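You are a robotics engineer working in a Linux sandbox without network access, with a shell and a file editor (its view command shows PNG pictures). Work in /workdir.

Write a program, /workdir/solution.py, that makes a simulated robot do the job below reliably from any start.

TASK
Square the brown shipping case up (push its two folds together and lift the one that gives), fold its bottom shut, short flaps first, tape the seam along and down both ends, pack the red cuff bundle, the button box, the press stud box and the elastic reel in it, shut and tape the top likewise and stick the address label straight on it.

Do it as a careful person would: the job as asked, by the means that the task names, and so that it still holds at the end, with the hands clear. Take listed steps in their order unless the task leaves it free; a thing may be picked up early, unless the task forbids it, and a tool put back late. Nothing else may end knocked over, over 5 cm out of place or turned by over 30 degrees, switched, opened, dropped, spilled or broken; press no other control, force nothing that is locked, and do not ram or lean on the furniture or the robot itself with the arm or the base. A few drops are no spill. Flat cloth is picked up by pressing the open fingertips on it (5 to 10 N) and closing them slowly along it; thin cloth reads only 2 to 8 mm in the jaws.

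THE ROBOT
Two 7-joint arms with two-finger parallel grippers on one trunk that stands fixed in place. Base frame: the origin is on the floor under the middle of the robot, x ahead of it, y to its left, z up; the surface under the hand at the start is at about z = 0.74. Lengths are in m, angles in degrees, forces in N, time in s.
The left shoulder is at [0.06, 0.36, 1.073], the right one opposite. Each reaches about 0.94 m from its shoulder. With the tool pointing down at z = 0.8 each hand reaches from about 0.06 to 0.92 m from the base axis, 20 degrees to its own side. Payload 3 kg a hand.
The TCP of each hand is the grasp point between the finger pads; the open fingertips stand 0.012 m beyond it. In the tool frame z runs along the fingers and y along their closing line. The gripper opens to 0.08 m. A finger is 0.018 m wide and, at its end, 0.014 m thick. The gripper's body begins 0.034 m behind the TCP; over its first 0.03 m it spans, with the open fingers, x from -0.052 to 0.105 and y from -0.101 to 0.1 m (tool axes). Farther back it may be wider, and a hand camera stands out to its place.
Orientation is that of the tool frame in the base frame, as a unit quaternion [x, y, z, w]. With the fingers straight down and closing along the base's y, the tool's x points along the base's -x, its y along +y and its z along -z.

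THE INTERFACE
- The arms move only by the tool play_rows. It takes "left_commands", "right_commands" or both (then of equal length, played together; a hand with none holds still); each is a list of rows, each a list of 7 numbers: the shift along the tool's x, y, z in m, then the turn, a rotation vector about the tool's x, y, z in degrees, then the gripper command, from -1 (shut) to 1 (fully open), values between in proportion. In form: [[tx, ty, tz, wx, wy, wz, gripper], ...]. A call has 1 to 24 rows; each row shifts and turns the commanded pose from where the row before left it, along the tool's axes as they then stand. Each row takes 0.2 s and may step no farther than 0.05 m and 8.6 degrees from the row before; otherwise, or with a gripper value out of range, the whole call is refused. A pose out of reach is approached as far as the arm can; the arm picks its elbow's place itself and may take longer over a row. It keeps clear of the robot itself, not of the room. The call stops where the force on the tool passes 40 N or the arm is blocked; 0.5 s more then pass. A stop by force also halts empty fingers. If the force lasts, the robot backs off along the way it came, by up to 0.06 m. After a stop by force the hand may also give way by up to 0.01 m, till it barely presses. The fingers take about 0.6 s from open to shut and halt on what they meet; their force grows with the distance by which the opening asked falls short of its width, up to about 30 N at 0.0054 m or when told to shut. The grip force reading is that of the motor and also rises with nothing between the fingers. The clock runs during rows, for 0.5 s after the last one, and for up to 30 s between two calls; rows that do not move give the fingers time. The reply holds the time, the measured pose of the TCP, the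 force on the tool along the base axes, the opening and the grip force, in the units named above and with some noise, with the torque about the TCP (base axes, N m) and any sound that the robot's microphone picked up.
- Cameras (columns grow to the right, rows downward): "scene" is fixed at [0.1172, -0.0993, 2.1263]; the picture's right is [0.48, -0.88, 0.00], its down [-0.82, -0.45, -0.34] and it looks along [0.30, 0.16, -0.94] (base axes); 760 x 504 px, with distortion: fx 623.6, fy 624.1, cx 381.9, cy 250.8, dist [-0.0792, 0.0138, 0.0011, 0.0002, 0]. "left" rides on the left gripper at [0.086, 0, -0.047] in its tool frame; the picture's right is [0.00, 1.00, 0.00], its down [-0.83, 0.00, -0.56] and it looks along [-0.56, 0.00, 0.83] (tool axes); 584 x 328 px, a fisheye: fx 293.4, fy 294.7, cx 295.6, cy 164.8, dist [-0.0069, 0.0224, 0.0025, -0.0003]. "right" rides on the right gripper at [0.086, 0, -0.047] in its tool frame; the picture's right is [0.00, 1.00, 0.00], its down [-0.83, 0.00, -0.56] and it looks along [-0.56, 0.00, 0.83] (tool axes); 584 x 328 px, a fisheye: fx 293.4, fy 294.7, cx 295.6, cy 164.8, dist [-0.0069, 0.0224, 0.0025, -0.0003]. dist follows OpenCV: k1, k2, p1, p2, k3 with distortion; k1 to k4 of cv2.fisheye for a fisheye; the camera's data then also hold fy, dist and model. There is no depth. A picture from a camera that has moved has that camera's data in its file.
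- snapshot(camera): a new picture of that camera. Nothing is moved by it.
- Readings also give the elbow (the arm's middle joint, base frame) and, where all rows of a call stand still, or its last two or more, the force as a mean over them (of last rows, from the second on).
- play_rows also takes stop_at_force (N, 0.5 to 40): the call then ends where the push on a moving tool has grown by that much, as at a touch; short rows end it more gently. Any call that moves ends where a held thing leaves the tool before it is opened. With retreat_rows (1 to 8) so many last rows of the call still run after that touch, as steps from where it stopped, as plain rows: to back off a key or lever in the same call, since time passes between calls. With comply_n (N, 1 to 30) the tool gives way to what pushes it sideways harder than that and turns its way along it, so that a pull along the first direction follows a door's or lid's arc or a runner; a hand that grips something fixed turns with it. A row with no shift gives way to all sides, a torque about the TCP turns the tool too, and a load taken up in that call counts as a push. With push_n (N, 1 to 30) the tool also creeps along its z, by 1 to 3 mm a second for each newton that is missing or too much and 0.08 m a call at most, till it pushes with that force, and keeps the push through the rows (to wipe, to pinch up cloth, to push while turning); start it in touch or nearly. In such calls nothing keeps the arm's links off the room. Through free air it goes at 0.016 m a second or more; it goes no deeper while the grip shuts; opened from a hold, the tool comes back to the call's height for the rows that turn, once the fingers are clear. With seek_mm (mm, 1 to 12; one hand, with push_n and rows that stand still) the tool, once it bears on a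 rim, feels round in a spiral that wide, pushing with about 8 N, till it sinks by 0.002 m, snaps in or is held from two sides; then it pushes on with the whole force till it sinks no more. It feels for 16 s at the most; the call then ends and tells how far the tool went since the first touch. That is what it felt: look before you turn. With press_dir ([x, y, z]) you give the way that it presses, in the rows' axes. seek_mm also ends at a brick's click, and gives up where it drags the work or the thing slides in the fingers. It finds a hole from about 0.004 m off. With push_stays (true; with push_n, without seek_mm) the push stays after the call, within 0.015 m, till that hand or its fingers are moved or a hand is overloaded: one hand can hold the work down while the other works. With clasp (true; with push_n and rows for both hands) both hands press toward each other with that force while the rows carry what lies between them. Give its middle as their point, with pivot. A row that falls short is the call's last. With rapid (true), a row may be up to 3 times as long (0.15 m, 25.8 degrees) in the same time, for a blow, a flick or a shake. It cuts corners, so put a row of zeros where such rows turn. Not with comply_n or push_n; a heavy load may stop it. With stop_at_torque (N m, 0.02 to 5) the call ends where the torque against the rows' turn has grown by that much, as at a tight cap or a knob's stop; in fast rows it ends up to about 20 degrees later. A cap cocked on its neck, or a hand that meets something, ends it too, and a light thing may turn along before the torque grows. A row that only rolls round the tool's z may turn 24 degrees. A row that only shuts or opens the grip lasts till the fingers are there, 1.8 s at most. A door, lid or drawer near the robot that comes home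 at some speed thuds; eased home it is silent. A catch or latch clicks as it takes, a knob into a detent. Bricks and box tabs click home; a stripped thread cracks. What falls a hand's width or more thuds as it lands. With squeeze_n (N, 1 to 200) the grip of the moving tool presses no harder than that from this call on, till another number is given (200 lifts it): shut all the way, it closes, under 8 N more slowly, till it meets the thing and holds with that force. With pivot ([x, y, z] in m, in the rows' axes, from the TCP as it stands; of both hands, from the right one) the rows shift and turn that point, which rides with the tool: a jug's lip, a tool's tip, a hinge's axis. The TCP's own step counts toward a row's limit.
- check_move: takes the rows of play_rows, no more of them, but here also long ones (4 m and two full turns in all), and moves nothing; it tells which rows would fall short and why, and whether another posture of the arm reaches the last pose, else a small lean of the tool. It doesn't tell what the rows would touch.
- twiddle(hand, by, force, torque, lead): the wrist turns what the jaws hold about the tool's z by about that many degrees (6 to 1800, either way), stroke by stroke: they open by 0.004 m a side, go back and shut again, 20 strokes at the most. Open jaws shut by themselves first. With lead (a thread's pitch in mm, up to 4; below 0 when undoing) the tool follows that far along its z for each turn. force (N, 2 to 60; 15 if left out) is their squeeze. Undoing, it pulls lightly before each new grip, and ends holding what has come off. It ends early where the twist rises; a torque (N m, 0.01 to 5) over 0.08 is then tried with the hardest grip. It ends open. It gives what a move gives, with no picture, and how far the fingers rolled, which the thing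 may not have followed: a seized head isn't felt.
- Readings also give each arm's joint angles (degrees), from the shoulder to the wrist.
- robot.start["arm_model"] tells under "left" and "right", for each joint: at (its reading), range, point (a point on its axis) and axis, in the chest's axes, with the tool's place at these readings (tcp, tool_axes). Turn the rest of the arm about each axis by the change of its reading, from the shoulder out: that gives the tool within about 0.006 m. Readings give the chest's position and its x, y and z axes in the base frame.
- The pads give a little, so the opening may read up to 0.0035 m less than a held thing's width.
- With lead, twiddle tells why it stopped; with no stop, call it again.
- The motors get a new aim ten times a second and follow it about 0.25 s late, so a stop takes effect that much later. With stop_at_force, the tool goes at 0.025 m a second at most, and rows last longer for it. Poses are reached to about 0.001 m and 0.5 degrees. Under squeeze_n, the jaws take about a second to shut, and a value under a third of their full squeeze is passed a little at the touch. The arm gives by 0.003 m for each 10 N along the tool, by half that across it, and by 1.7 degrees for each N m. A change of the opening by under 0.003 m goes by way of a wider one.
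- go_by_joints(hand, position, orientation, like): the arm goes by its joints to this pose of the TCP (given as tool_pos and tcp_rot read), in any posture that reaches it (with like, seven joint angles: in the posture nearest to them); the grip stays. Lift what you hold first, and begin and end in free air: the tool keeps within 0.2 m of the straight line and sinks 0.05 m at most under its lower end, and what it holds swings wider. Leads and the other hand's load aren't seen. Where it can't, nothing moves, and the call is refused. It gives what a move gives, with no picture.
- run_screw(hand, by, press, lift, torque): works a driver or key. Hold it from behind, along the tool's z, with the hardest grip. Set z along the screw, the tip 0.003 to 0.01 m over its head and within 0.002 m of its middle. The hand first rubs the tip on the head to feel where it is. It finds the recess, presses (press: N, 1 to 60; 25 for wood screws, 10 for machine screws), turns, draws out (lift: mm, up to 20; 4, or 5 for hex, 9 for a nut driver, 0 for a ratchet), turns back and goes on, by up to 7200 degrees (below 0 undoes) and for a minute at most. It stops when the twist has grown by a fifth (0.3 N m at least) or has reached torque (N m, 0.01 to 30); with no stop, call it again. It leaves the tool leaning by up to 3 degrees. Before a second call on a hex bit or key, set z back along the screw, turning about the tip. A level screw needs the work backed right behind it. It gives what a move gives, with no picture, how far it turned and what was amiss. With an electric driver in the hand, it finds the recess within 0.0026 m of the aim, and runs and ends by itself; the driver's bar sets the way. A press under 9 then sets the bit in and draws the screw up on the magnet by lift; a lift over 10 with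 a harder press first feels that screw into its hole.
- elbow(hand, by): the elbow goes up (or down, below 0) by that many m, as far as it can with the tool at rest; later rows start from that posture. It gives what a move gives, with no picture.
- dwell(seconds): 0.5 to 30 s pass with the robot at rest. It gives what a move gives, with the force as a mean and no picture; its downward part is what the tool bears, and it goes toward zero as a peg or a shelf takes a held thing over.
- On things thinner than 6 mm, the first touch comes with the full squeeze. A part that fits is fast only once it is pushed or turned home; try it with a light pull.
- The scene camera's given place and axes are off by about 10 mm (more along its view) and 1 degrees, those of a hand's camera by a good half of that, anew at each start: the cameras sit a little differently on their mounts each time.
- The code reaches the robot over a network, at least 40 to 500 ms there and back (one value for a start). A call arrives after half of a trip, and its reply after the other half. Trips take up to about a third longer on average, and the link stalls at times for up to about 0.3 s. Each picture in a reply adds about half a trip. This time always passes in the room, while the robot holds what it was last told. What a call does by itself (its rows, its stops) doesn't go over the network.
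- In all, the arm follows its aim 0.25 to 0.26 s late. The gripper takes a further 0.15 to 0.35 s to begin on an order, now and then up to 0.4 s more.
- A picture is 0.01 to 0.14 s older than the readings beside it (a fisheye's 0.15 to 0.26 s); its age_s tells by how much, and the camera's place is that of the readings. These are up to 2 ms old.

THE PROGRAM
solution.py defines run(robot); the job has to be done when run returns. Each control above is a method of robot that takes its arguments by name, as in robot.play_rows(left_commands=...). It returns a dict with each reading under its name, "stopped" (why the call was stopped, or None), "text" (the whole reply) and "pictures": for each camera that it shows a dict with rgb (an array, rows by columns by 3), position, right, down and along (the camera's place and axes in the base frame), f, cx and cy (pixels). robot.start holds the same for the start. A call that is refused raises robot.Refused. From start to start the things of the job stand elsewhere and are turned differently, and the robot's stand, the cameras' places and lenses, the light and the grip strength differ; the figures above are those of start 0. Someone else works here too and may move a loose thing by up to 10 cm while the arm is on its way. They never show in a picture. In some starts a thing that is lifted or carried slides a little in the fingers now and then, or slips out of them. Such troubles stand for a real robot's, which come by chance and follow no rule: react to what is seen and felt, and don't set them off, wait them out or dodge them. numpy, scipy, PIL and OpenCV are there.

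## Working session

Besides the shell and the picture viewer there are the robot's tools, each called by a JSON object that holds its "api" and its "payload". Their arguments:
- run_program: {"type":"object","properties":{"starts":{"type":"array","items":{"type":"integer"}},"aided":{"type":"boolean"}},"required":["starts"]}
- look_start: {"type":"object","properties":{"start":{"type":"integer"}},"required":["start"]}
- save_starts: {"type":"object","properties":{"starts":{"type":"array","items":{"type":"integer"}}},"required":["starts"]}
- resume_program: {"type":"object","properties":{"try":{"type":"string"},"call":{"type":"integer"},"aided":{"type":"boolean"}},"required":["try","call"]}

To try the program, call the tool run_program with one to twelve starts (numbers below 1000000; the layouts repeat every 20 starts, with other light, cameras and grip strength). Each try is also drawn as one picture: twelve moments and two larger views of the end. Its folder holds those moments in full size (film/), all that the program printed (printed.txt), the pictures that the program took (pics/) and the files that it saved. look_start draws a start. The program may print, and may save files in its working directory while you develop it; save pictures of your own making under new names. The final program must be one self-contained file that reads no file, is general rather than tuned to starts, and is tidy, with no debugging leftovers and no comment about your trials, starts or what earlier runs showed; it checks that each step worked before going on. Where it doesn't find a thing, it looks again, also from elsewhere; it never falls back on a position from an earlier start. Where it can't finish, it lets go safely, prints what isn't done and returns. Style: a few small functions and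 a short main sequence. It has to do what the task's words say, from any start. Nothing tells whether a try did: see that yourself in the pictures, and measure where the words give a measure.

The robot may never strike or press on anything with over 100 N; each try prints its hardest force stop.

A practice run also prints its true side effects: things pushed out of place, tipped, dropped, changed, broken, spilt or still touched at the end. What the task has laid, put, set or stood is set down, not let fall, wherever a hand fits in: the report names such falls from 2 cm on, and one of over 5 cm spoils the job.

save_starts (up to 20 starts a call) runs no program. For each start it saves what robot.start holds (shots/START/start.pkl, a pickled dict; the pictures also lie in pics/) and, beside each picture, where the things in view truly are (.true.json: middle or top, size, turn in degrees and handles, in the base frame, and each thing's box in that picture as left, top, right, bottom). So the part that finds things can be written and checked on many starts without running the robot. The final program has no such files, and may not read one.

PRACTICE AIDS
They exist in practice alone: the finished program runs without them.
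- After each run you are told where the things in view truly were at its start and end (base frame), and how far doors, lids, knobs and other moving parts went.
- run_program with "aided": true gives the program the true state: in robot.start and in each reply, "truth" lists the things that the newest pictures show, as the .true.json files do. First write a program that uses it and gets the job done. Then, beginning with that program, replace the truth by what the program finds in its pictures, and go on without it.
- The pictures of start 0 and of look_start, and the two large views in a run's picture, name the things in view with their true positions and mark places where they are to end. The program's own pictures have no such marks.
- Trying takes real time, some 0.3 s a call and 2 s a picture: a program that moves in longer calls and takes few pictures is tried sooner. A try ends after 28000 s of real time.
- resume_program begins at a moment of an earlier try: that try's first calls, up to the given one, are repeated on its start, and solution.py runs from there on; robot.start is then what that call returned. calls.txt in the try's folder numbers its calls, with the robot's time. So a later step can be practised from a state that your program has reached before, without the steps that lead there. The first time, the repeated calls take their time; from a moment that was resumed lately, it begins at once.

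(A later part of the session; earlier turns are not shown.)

```bash
cd /workdir && cat src/c_arms.py src/d_ways.py
```

```text
# ---------------------------------------------------------------- the arms

SHOULDER = {'left': vec(.06, .36, 1.073), 'right': vec(.06, -.36, 1.073)}
LIMITS = np.radians([[-164, 164], [-99, 99], [-164, 164], [6, 174], [-164, 164], [-33, 179], [-209, 119]])
UPPER, FORE = vec(.0825, 0, .316), vec(-.0825, 0, .384)
HIGH = TABLE + .37


def leaning(lean):
    """Fingers down and closing along y, the camera toward +x, the wrist leaning that way."""
    return turn(Y, lean) @ turn(X, 180)


def postures(hand, T):
    """All joint postures that give a pose, sampled over the last joint."""
    def about(axis, q):
        return Rotation.from_euler(axis, q[:, None])
    sign, q7 = (1 if hand == 'right' else -1), np.linspace(*LIMITS[6], 90)
    link = Rotation.from_matrix(T[:3, :3]) * about('z', -sign * q7)
    wrist = T[:3, 3] + link.apply(vec(.088, 0, -.207)) - SHOULDER[hand]
    bend = ((wrist ** 2).sum(1) - UPPER @ UPPER - FORE @ FORE) / (2 * np.linalg.norm(UPPER) * np.linalg.norm(FORE))
    q4 = np.arccos(np.clip(bend, -1, 1)) + np.arctan2(.0825, .316) + np.arctan2(.0825, .384)
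    m, k = -about('y', -q4).apply(UPPER) - FORE, link.inv().apply(-wrist)
    side, found = m[:, 0] ** 2 - k[:, 1] ** 2, []
    for x in (np.sqrt(abs(side)), -np.sqrt(abs(side))):
        q6 = (np.arctan2(x, m[:, 2]) - np.arctan2(k[:, 0], k[:, 2]) + 1.8) % (2 * np.pi) - 1.8
        q5 = (np.arctan2(m[:, 1], m[:, 0]) - np.arctan2(k[:, 1], x) + np.pi) % (2 * np.pi) - np.pi
        M = (link * (about('y', q4) * about('z', q5) * about('y', q6)).inv()).as_matrix()
        f = np.where(M[:, 0, 2] < 0, -1, 1)
        q1, q3 = np.arctan2(f * M[:, 1, 2], f * M[:, 0, 2]), np.arctan2(f * M[:, 2, 1], -f * M[:, 2, 0])
        q2 = f * np.arccos(np.clip(M[:, 2, 2], -1, 1))
        found.append(np.c_[sign * q1, q2, sign * q3, q4, sign * q5, q6, q7][(side > 0) & (abs(bend) < 1)])
    return np.vstack(found)


def ease(hand, way):
    """How far (degrees) the arm can stay from its joint limits along a way, and the posture to begin it in."""
    way = way[:1] + [T for a, b in zip(way, way[1:]) for T in blend(a, b, count(a, b, .06, 15))]
    value, later, reached = None, None, True
    for T in way[::-1]:
        Q = postures(hand, T)
        if not len(Q):
            reached = False
            continue
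        awkward = 7 * abs(np.sin(Q[:, 1]) * np.sin(Q[:, 2])) + abs(Q[:, 2]) + .5 * abs(Q[:, 0])
        worth = np.minimum(np.degrees(np.minimum(Q - LIMITS[:, 0], LIMITS[:, 1] - Q).min(1)), 30) - awkward
        if later is not None:
            jump = abs(Q[:, None] - later[None])[..., [1, 3, 4, 5, 6]].max(2)
            worth = np.minimum(worth, np.where(jump < .6, value - .2 * jump, -99).max(1)) - .01 * awkward
        value, later = worth, Q
    if later is None:
        return -99, None
    return value.max() if reached else -99, np.degrees(later[value.argmax()])


class Arms:
    """Moves the hands through poses in the base frame, and keeps what they feel and hear."""

    def __init__(self, robot):
        self.robot, self.now, self.heard = robot, robot.start, []
        self.aim = {hand: self.pose(hand) for hand in HANDS}
        self.grip = {hand: 1. for hand in HANDS}
        self.mounts = self.tables = None

    def pose(self, hand):
        T = shift(self.now[hand + '_tool_pos'])
        T[:3, :3] = Rotation.from_quat(self.now[hand + '_tcp_rot']).as_matrix()
        return T

    def force(self, hand):
        return np.array(self.now[hand + '_force'])

    def gap(self, hand):
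        return self.now[hand + '_finger_gap']

    def note(self, reply):
        self.now = reply
        self.heard += [word for line in reply['text'].split('\n') if line.startswith('heard:') for word in line[7:].split(', ')]
        return reply['stopped']

    def trust(self, *hands):
        """Counts further moves from where the hands truly are."""
        for hand in hands:
            self.aim[hand] = shift(self.pose(hand)[:3, 3] - self.aim[hand][:3, 3]) @ self.aim[hand]

    def move(self, ways, step=.045, swivel=8, still=0, **options):
        """Plays one list of poses for each hand; true if it ended early at the touch asked for."""
        rows = {hand: [] for hand in ways}
        for poses in zip(*ways.values()):
            n = max(count(self.aim[hand], T, step, swivel) for hand, T in zip(ways, poses))
            for hand, T in zip(ways, poses):
                for after in blend(self.aim[hand], T, n):
                    change = inv(self.aim[hand]) @ after
                    twist = Rotation.from_matrix(change[:3, :3]).as_rotvec(degrees=True)
                    rows[hand].append([*change[:3, 3].tolist(), *twist.tolist(), self.grip[hand]])
                    self.aim[hand] = after
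        rows = {hand + '_commands': r + [[0.] * 6 + [self.grip[hand]]] * still for hand, r in rows.items()}
        for first in range(0, max(map(len, rows.values())), 24):
            stopped = self.note(self.robot.play_rows(**{key: r[first:first + 24] for key, r in rows.items()}, **options))
            if stopped and 'stop_at_force' in options and 'now the measured' not in stopped:
                self.trust(*ways)
                return True
            if stopped or 'reach' in self.now['text']:
                self.aim = {hand: self.pose(hand) for hand in HANDS}
                raise Trouble(stopped or 'a pose was out of reach')
        return False

    def go(self, hand, *poses, **options):
        return self.move({hand: poses}, **options)

    def open(self, hand, width):
        self.grip[hand] = float(np.clip(width / .04 - 1, -1, 1))

    def jaws(self, hand, width, **options):
        self.open(hand, width)
        self.go(hand, self.aim[hand], still=6, **options)
        return self.gap(hand)

    def wait(self, seconds):
        self.note(self.robot.dwell(seconds=seconds))

    def by(self, hand, change, **options):
        return self.go(hand, shift(change) @ self.aim[hand], **options)

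    def press(self, hand, pose, direction, force, most):
        """Goes from free air to the pose and feels its way on till it presses with the force; gives how far and how hard."""
        self.wait(.6)
        free, went = self.force(hand), 0
        self.go(hand, pose, step=.006, still=3)
        while True:
            felt = (free - self.force(hand)) @ direction
            if felt > .85 * force or went >= most:
                return went, felt
            step = np.clip((force - felt) * .0004, .001, .003)
            self.by(hand, direction * step, still=3)
            went += step

    def rise(self, *hands):
        low = [hand for hand in hands if self.aim[hand][2, 3] < HIGH - .01]
        if low:
            self.move({hand: [raised(hand, self.aim[hand])] for hand in low})

    def by_joints(self, hand, way):
        """Goes to the start of a way in the posture that suits all of it; false if the robot finds no path."""
        like = ease(hand, way)[1]
        check(like is not None, 'a pose is out of reach')
        try:
            stopped = self.note(self.robot.go_by_joints(
                hand=hand, position=way[0][:3, 3].tolist(), like=like.tolist(),
                orientation=Rotation.from_matrix(way[0][:3, :3]).as_quat().tolist()))
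        except self.robot.Refused:
            return False
        self.aim[hand] = self.pose(hand) if stopped else way[0]
        check(not stopped, stopped)
        return True

    def swing(self, ways):
        """Brings each hand high over the start of its way, in the posture that suits the whole way."""
        self.rise(*ways)
        ways = {hand: [raised(hand, way[0]), *way] for hand, way in ways.items()}
        order = sorted(ways, key=lambda hand: -elbow_room({h: [ways[h][0] if h == hand else self.aim[h]] for h in HANDS}))
        stuck = [hand for hand in order if not self.by_joints(hand, ways[hand])]
        stuck = [hand for hand in stuck if len(stuck) == len(ways) or not self.by_joints(hand, ways[hand])]
        for hand in stuck:
            self.by_joints(hand, [parked(hand)])
        for hand in stuck:
            if not self.by_joints(hand, ways[hand]):
                self.go(hand, ways[hand][0])

    def park(self, *hands):
        self.swing({hand: [parked(hand)] for hand in hands})

    def look(self, *hands):
        self.move({hand: [self.aim[hand]] for hand in hands}, still=1)
        views = [View(self.robot.snapshot(camera=hand)['pictures'][hand], hand, self.gap(hand)) for hand in hands]
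        return [v.correct(self.mounts[v.hand], self.tables[v.hand]) for v in views] if self.mounts else views


def raised(hand, T):
    """A pose high over T, drawn toward the shoulder where the arm would be too short."""
    T = lifted(T, max(0, HIGH - T[2, 3]))
    arm = (put(T, (0, 0, -.207)) - SHOULDER[hand]) * (1, 1, 0)
    return shift(arm * min(0, .68 / np.linalg.norm(arm) - 1)) @ T


def overview(hand, number):
    """One of six poses from which the hand's camera sees much of the table."""
    x, y, azimuth, tilt = ((.38, .22, 180, 20), (.55, .4, 90, 25), (.74, .22, 10, 15),
                           (.62, .3, 45, 5), (.48, .5, 120, 10), (.46, .2, 165, 30))[number]
    side = 1 if hand == 'left' else -1
    return spot(x, y * side, azimuth * side) @ shift(0, 0, .52) @ leaning(tilt - 34) @ shift(-.086, 0, .047)


def parked(hand):
    return spot(.5, .42 if hand == 'left' else -.42, 180) @ shift(0, 0, .4) @ leaning(0)


# ---------------------------------------------------------------- the case, and the hands' ways round it
# The case's frame lies on the table under its middle, with x along the seam. A side's frame is turned so
# that x points out of that wall. A flap's angle is 0 when it stands up and 90 when it is shut.

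SHORT, LONG = 0, 90
HALF = {SHORT: .1135, LONG: .0785}
FLAP, SKIN = .0755, .00175
INVERTED, UPRIGHT = .1783, .1046


def flap(top, pair, angle):
    return shift(HALF[pair] - SKIN, 0, top - SKIN * (1 if pair == LONG else 3)) @ turn(Y, -angle)


def case_solids(frame, top, skew, short, long):
    """The walls and the four upper flaps; a pair of flaps has one angle or two."""
    sheared = frame @ vec([1, cosd(skew), 0, 0], [0, sind(skew), 0, 0], [0, 0, 1, 0], [0, 0, 0, 1])
    walls = brick((-HALF[SHORT], HALF[SHORT]), (-HALF[LONG], HALF[LONG]), (0, top - .003))
    flaps = [put(turn(UP, pair + side) @ flap(top, pair, angle), brick((-SKIN, SKIN), (-width, width), (0, FLAP)))
             for pair, angles, width in ((SHORT, short, .072), (LONG, long, .109))
             for side, angle in zip((0, 180), np.broadcast_to(angles, 2))]
    return [put(sheared, solid) for solid in [walls, *flaps]]


def sides(frame, pair):
    """The two opposite sides, by the hand that takes each."""
    one, other = frame @ turn(UP, pair), frame @ turn(UP, pair + 180)
    return dict(zip(HANDS, (one, other) if one[:3, 0] @ vec(-.13, 1, 0) > 0 else (other, one)))


def paired(frame, pair, poses):
    return {hand: [side @ T for T in poses] for hand, side in sides(frame, pair).items()}


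def touching(face, lean):
    """The hand whose fingertips rest on the origin of a face with the normal x."""
    T, normal = leaning(lean), face[:3, 0]
    return shift(face[:3, 3] - .012 * T[:3, 2] + .009 * abs(normal @ T[:3, 0]) * normal) @ T


def on_top(x, height, lean):
    return touching(shift(x, 0, height) @ turn(Y, -90), lean)


def spreading(top, pair, angle, off=0):
    face = flap(top, pair, angle) @ shift(-SKIN - off, 0, .058) @ turn(UP, 180)
    return touching(face, np.interp(angle, [-140, -90], [25, 18]))


def folding(top, pair, angle):
    """Upright fingers bring a flap up by its edge, then lean and press it down nearer to its crease."""
    if angle <= 0:
        edge = put(flap(top, pair, angle), (SKIN, 0, FLAP))
        return shift(edge) @ leaning(np.interp(angle, [-80, -35], [22, 0])) @ shift(.009, 0, np.interp(angle, [-80, 0], [0, .004]))
    last, radius, lean = (140, .032, 25) if pair == SHORT else (90, .043, 33)
    face = flap(top, pair, angle) @ shift(SKIN, 0, np.interp(angle, [0, last], [.0595, radius]))
    return touching(face, np.interp(angle, [0, 60], [0, lean]))


def viewing(frame, pair, top):
    over = shift(.104, 0, top + .235) @ leaning(0)
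    return {hand: [raised(hand, side @ over)] for hand, side in sides(frame, pair).items()}


def spread_way(top, pair, first, last):
    """One hand's way in four parts: in behind the flap, down onto it, bending it out, and back."""
    inside = spreading(top, pair, first, .016)
    return ([lifted(inside, .045)], [inside], [spreading(top, pair, a) for a in np.linspace(first, last, 9)],
            [*[spreading(top, pair, a) for a in np.linspace(last, -42, 4)], lifted(spreading(top, pair, -42), .04)])


def fold_way(top, pair, first, last, rest):
    """One hand's way in four parts: down outside the flap, bringing it up, folding it in, and back."""
    outside = shift(.012, 0, 0) @ folding(top, pair, first)
    return ([lifted(outside, .06), outside], [folding(top, pair, a) for a in np.linspace(first, 0, 6)],
            [folding(top, pair, a) for a in np.linspace(10, last, 10)],
            [*[folding(top, pair, a) for a in np.linspace(last, rest - 15, 5)], shift(.02, 0, .05) @ folding(top, pair, rest - 15)])


def sparse(parts):
    return [part[k] for part in parts for k in sorted({0, len(part) - 1})]


def at_folds(flat, angle, squeeze, up=0, slack=0):
    """The hands at the two folds of the flat case, the right one raised so that the walls open by the angle."""
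    right = shift(.1215 + .15 * cosd(angle) - squeeze + slack, 0, .0118 + .15 * sind(angle) + up)
    return {'left': [flat @ shift(squeeze - .1215, 0, .0145 + up) @ turn(UP, 180) @ leaning(0)], 'right': [flat @ right @ leaning(0)]}


def lying(flat, skew):
    """The frame of the partly opened case while it lies on its wall."""
    return flat @ shift(.075 * cosd(skew), .126, .0035 + .075 * sind(skew)) @ turn(X, 90)


def pinching(top, skew, along, bend=0):
    """The hand that holds the standing long flap on the case's +y side."""
    crease = shift(.075 * cosd(skew) + along, .075 * sind(skew) + SKIN, top - SKIN)
    return crease @ turn(X, -bend) @ shift(0, 0, .055) @ leaning(0)


def entering(flat, skew):
    """The right hand's way in to the upper bottom flap of the lying case; its lower finger goes under the edge."""
    case = lying(flat, skew)
    grip = case @ pinching(INVERTED, skew, -.04, 45)
    edge = put(case, (.075 * cosd(skew) - .04, .075 * sind(skew) + SKIN, INVERTED - SKIN + FLAP))
    entry = shift(edge - grip[:3, 3]) @ grip @ shift(0, -.02, .012)
    return [lifted(entry @ shift(0, 0, -.05), .08), entry @ shift(0, 0, -.05), entry, grip]


def rolling(flat, skew, goal):
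    """The pinching hand's way while the lying case is stood on end, bottom up, at the goal."""
    start, way = lying(flat, skew), []
    for share, frame in zip(np.linspace(0, 1, 10), [start, *blend(start, goal, 9)]):
        lowest = np.vstack(case_solids(frame, INVERTED, skew, 0, 0))[:, 2].min()
        way.append(lifted(frame, (share > 0) * (TABLE + .016 - lowest)) @ pinching(INVERTED, skew, -.04, 45 - 45 * share))
    return way


def squaring(held, angle, off=0):
    """The left fingertip on the end wall, with the back wall held; held is the frame of the squared case."""
    corner = held @ shift(-.11, .075, .16)
    tip = put(corner @ turn(UP, angle), (-np.interp(angle, [20, 60], [.137, .125]), .0215 + off, 0))
    return shift(tip - held[:3, 3]) @ held @ turn(UP, 185 + .8 * max(0, angle - 90)) @ leaning(60)


def skewed(held, skew):
    return held @ shift(-.075 * cosd(skew), .075 - .075 * sind(skew), 0)


def clasping(height, off, lean=20):
    return touching(shift(HALF[LONG] + off, 0, height), lean)


def flipping(frame, way, angles, height, off):
    """Both hands on the long walls while the case rolls end over end between them."""
    return {hand: [side @ shift(0, 0, height) @ turn(X, angle * sign) @ clasping(0, off, 60 + 55 * angle / 180) for angle in angles]
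            for (hand, side), sign in zip(sides(frame, LONG).items(), (way, -way))}


def joined(*ways):
    return {hand: [T for part in ways for T in part[hand]] for hand in ways[0]}


# Each item's width and height, and its place in the case along and across the seam.
ITEMS = {CUFFS: (.05, .036, .062, .012), BUTTONS: (.048, .036, -.062, .018), STUDS: (.044, .04, 0, .036), REEL: (.053, .044, 0, -.036)}


def picking(item):
    return shift(0, 0, ITEMS[item][1] + .001) @ leaning(-25)


def stowing(item):
    """The hand's body fits into the case only in its middle, so it leans to reach the ends."""
    width, height, along, across = ITEMS[item]
    roll = 25 * np.sign(along)
    z = .0073 + (height - .003) * cosd(roll) + width / 2 * abs(sind(roll))
    return shift(along, across, z) @ turn(Y, -roll) @ turn(UP, 90 * np.sign(across)) @ leaning(-25)


# The gun's frame lies in its roller; the tape runs along the case's +x.
ROLLER, TAIL = .012, .05
GUN_ROLLER = shift(.1445, -.0505, .029)
FIRST_LEAN, TOP_LEAN, LAST_LEAN, CUT_LEAN = 6, 7, 80, 36


def gun_grip(twist=0):
    return shift(-.193, .0327, -.0137) @ turn(UP, 180 - twist) @ leaning(7)


def gun_on(top, slope, lean, along=0, off=0):
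    """The roller on the case's face of that slope (0: first end, 90: top, 180: last end), or round an edge."""
    edge = shift(HALF[SHORT] * np.sign(slope - 90), 0, top) @ turn(Y, slope)
    return shift(put(edge, (-ROLLER - off, 0, along))) @ turn(Y, lean + 90) @ turn(X, -90)


def taping(top):
    """The outline of the gun's way: in from above, up one end, along the seam, down the other end and out."""
    return [gun_on(top, 0, FIRST_LEAN, .1, .03), gun_on(top, 0, FIRST_LEAN, -TAIL, .02), gun_on(top, 90, TOP_LEAN, -.11),
            gun_on(top, 90, TOP_LEAN, .11), gun_on(top, 180, LAST_LEAN), gun_on(top, 180, LAST_LEAN, TAIL),
            gun_on(top, 180, CUT_LEAN, TAIL, .02), gun_on(top, 180, 25, -.1, .02)]


def holding(top):
    """The left hand's two holds for taping: across the seam ahead of the gun, then on the rim beside it."""
    return on_top(.065, top, 25), turn(UP, -90) @ on_top(.06, top, 40)


# The label's frame has x along it, away from the end that is held.
def nipping(x, z, pitch, roll):
    return shift(x, 0, z) @ turn(UP, 180) @ leaning(90 - pitch) @ turn(UP, roll)


def laying(roll):
    """The label's far end touches first; at last only the third of it that is held still slopes."""
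    return [nipping(.057 - .114 * cosd(46), .114 * sind(46) + up, 35, roll) for up in (.08, .005)] + [
        nipping(-.019 - .038 * cosd(48), .038 * sind(48), 48, roll)]
```

```bash
cd /workdir && cat src/e_plan.py src/f_bench.py
```

```text
# ---------------------------------------------------------------- choosing where to work

HAND_BALLS = vec([0, -.04, 0, .016], [0, .04, 0, .016], [-.035, 0, -.06, .024], [.093, 0, -.063, .027], [0, 0, -.13, .05],
                 [0, 0, -.21, .075], *[[0, y, -.062, .031] for y in (-.072, -.036, 0, .036, .072)])
BULK = [(TRAY, brick((-.1, .1), (-.135, .135), (-.1, .018))),
        (LABEL, brick((-.057, .087), (-.06, .06), (-.1, .077))),
        (GUN, brick((-.153, 0), (-.03, -.005), (-.1, .047))),
        (GUN, np.vstack([drum(.036, .0095, .056, (-.1, .054)), drum(.1415, -.0505, .014, (-.1, .054))])),
        (LEAFLET, np.vstack([brick((0, .25), (-.21, .21), (0,)), brick((.15, .16), (-.21, .21), (.265,))])),
        (REEL, drum(0, 0, .0265, (0, .048))), *[(item, item.solids[0]) for item in (CUFFS, BUTTONS, STUDS)]]
BODY = [brick((-.2, .14), (-.3, .3), (0, 1.3)), *[brick((0, .23), (.25 * side, .47 * side), (.85, 1.25)) for side in (1, -1)]]
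ENOUGH, NOTHING = 16, vec([0, 0, 9])


def balls(ways):
    poses = np.array([T for way in ways.values() for T in way])
    centres = np.einsum('nij,kj->nki', poses[:, :3, :3], HAND_BALLS[:, :3]) + poses[:, None, :3, 3]
    return centres.reshape(-1, 3), np.tile(HAND_BALLS[:, 3], len(poses))


def arm_line(hand, way):
    """Points along each pose's arm from the wrist back to the elbow, with the elbow up."""
    poses, shoulder = np.array(way), SHOULDER[hand]
    flange, top = (poses[:, :3, 3] - back * poses[:, :3, 2] for back in (.15, .22))
    ahead = (top - shoulder) * (1, 1, 0)
    wrist = top - .088 * ahead / np.linalg.norm(ahead, axis=1)[:, None]
    reach = np.linalg.norm(wrist - shoulder, axis=1)[:, None]
    along = (reach ** 2 - .047) / (2 * reach)
    elbow = shoulder + (wrist - shoulder) * along / reach + UP * np.sqrt(np.maximum(.107 - along ** 2, 0))
    return np.stack([flange, top, *[wrist + share * (elbow - wrist) for share in (0, .15, .3, .45, .6, .8)]], 1)


def elbow_room(ways):
    if len(ways) < 2:
        return 1
    left, right = (arm_line(hand, ways[hand]) for hand in HANDS)
    radii = vec(.055, .06, .07, .095, .095, .095, .09, .08)
    return (np.linalg.norm(left[:, :, None] - right[:, None], axis=3) - radii - radii[:, None]).min()


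def room(obstacles, centres, radii=0):
    return min((((centres @ planes[:, :3].T + planes[:, 3]).max(1) - radii).min() for planes in obstacles), default=1)


def best(options, obstacles):
    """Of options (choice, cost, list of ways, points of the load), the one that leaves the arms most freedom."""
    bounds = []
    for _, cost, moves, load in options:
        free = min(room(obstacles, load), *[min(room(obstacles, *balls(ways)), elbow_room(ways)) for ways in moves])
        bounds.append(min(ENOUGH, 600 * free) - cost)
    winner, score = None, -50
    for k in np.argsort(bounds)[::-1][:250]:
        choice, cost, moves, _ = options[k]
        worth = bounds[k]
        for hand, way in [pair for ways in moves for pair in ways.items()]:
            if worth > score:
                worth = min(worth, ease(hand, [raised(hand, way[0]), *way])[0] - cost)
        if worth > score:
            winner, score = choice, worth
    return winner, score


# ---------------------------------------------------------------- knowing where things are, and moving the case

class Bench:
    """What is known of the things on the table."""

    def __init__(self, arms):
        self.arms, self.place, self.edge = arms, {}, None
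        self.sought = [FLAT, GUN, LABEL, TRAY, LEAFLET, *ITEMS]
        self.case, self.top, self.skew, self.flaps = None, INVERTED, 0, {SHORT: 0, LONG: 0}

    def obstacles(self):
        solids = [put(self.place[thing], solid) for thing, solid in BULK if thing in self.place]
        return [ConvexHull(solid).equations for solid in BODY + solids]

    def survey(self):
        """Finds all that is still sought; looks again from other places for what is missed."""
        arms, views = self.arms, []
        for numbers in ((0, 1, 2), (3, 4, 5)):
            arms.swing({hand: [overview(hand, k) for k in numbers] for hand in HANDS})
            for k in numbers:
                arms.move({hand: [overview(hand, k)] for hand in HANDS})
                views += arms.look(*HANDS)
            if not arms.mounts:
                arms.tables = {hand: table_colour([v for v in views if v.hand == hand]) for hand in HANDS}
                arms.mounts = calibrate(views, arms.tables)
                views = [v.correct(arms.mounts[v.hand], arms.tables[v.hand]) for v in views]
                self.edge = front_edge(views)
            missed = [thing.name for thing in self.sought if not self.find(views, thing)]
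            if not missed:
                return
        raise Trouble('I cannot find the ' + ', '.join(missed))

    def find(self, views, thing):
        def allowed(grid):
            if thing not in ITEMS:
                return grid[..., 0] > self.edge
            others = [near(self.place[item], .04)(grid) for item in ITEMS if thing is REEL and item is not REEL and item in self.place]
            return near(self.place[TRAY], .26)(grid) & ~np.any(others, 0)
        if thing in ITEMS and TRAY not in self.place:
            return False
        hands = ['right'] if thing in (GUN, LABEL) else HANDS if thing in (FLAT, LEAFLET) else ['left']
        frame = locate([v for v in views if v.hand in hands], thing, allowed)
        if frame is not None:
            self.place[thing] = frame
        return frame is not None

    def confirm(self, thing, *hands):
        """Looks again from close by, since things get moved."""
        frame, tint = refit(self.arms.look(*hands), thing, self.place[thing])
        check(tint > .2 and apart(frame, self.place[thing])[0] < .012, f'the {thing.name} has moved')
        self.place[thing] = frame
        return frame

    def outline(self, frame):
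        return case_solids(frame, self.top, self.skew, self.flaps[SHORT], self.flaps[LONG])

    def find_case(self, pair=None, ways=None):
        """Brings the hands over two opposite sides of the standing case, ready for ways(frame), and measures it."""
        for _ in range(4):
            before = self.case
            over = viewing(shift(before[:3, 3]), LONG, self.top) if pair is None else viewing(before, pair, self.top)
            self.arms.swing(joined(over, ways(before)) if ways else over)
            if self.measure(self.arms.look(*HANDS)) and apart(before, self.case)[0] < .03:
                return
        raise Trouble('I cannot make out the case')

    def measure(self, views):
        """The case's place, roughly by its colour, then finely by its edges, with its skew and its flaps' angles."""
        x, tint = fit(views, card, lambda x: self.outline(spot(*x)), planar(self.case), (.01, .01, 4), .08)
        give = .1 if self.flaps[LONG] == 90 else 6
        x, sharp = fit_edges(views, lambda x: case_solids(spot(*x[:3]), self.top, x[3], x[4:6], x[6:]),
                             vec(*x, self.skew, *np.repeat([self.flaps[SHORT], self.flaps[LONG]], 2)), (.004, .004, 2, 3, *[give] * 4))
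        self.case, good = spot(*x[:3]), tint > .4 and sharp > .33
        if good:
            self.skew = x[3]
        if good and self.flaps[LONG] != 90:
            self.flaps = {SHORT: x[4:6].mean(), LONG: x[6:].mean()}
        return good

    def rate(self, moves, yaws, load, stay=True, clasped=True):
        """The best spot for the case for moves(frame), and its worth; it stays where it is if that will do."""
        def handling(frame):
            return [joined(viewing(frame, LONG, self.top), paired(frame, LONG, [clasping(self.top - .027, .02)]))]
        middle = (self.place[TRAY][1, 3] + self.place[GUN][1, 3]) / 2
        frames = [spot(self.edge + x, middle + y, yaw) for x in np.arange(.1, .35, .04) for y in np.arange(-.18, .19, .04) for yaw in yaws]
        options = []
        for frame in frames + [self.case, self.case @ turn(UP, 180)] * stay:
            distance, angle = apart(frame, self.case)
            angle = min(angle, 180 - angle)
            if put(frame, brick((-.11, .11), (-.075, .075), (0,)))[:, 0].min() > self.edge + .01:
                cost = 4 * (distance + angle > 1e-3) + 10 * distance + angle / 45
                options.append((frame, cost, [*moves(frame), *handling(frame) * clasped], put(frame, load)))
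        return best(options, self.obstacles())

    def spot_for(self, *needs, **options):
        frame, score = self.rate(*needs, **options)
        check(score > -14, 'there is no room for the case')
        return frame

    def settle(self, moves, yaws, load):
        """Carries the case to a spot that suits moves(frame): by a flap if they stand, else between the hands."""
        goal = self.spot_for(moves, yaws, load)
        if np.linalg.norm(goal[:3, 3] - self.case[:3, 3]) > 1e-6 or abs(sind(yaw_of(goal) - yaw_of(self.case))) > 1e-6:
            (self.carry_by_flap if abs(self.flaps[LONG]) < 12 and abs(self.flaps[SHORT]) < 30 else self.carry_by_walls)(goal)
        self.case = goal

    def carry_by_walls(self, goal):
        arms, height = self.arms, self.top - .027

        def ways(frame, off, up=0):
            return paired(frame, LONG, [clasping(height + up, off)])
        self.find_case(LONG, lambda frame: joined(ways(frame, 0), ways(goal, 0)))
        self.clasp(ways(self.case, .03, .09), ways(self.case, .018), ways(self.case, -.005))
        start, end = (sides(frame, LONG)['left'] for frame in (self.case, goal))
        frames = [start, *blend(start, end, count(start, end, .02, 5))]
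        arms.move({hand: [lifted(f, .005) @ turn(UP, side) @ clasping(height, -.005) for f in frames]
                   for hand, side in zip(HANDS, (0, 180))}, step=.021, swivel=5.1)
        arms.move(joined(ways(goal, -.005, -.001), ways(goal, .02)), step=.005)
        self.case = goal
        arms.move(ways(goal, .06, .15))

    def clasp(self, above, beside, pressed):
        arms = self.arms
        arms.grip = dict.fromkeys(HANDS, 1.)
        arms.move(above)
        arms.move(beside, step=.025, still=3)
        free = arms.force('left') - arms.force('right')
        arms.move(pressed, step=.005, still=3)
        squeeze = (arms.force('left') - arms.force('right') - free) @ sides(self.case, LONG)['left'][:3, 0] / 2
        check(squeeze > 4, 'the hands did not meet the case')

    def carry_by_flap(self, goal):
        def way(hand, side, camera, flip):
            grip = turn(UP, side) @ pinching(self.top, self.skew, 0) @ turn(UP, camera)
            start, end = self.case @ grip, goal @ turn(UP, flip) @ grip
            return {hand: [raised(hand, start), start, lifted(start, .008), lifted(end, .008), end]}
        choices = [(hand, *angles) for hand in HANDS for angles in itertools.product((0, 180), repeat=3)]
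        turns = [apart(self.case, goal @ turn(UP, choice[3]))[1] for choice in choices]
        choice = best([(c, a / 30, [way(*c)], NOTHING) for c, a in zip(choices, turns)], self.obstacles())[0]
        check(choice, 'I cannot reach a flap')
        hand, (_, start, *rest) = choice[0], way(*choice)[choice[0]]
        self.arms.park(*[other for other in HANDS if other != hand])
        self.pinch(hand, start, rest)
        self.arms.go(hand, *rest, step=.015, swivel=4)
        self.case = goal
        self.unpinch(hand)

    def pinch(self, hand, pose, later):
        arms = self.arms
        arms.open(hand, .05)
        arms.swing({hand: [pose, *later]})
        arms.go(hand, lifted(pose, .05))
        arms.go(hand, pose, step=.012)
        check(.0015 < arms.jaws(hand, 0) < .008, 'the fingers missed the flap')

    def unpinch(self, hand):
        held = self.arms.gap(hand)
        self.arms.jaws(hand, .03)
        self.arms.by(hand, .08 * UP)
        check(held > .0015, 'the case slipped from the fingers')
```

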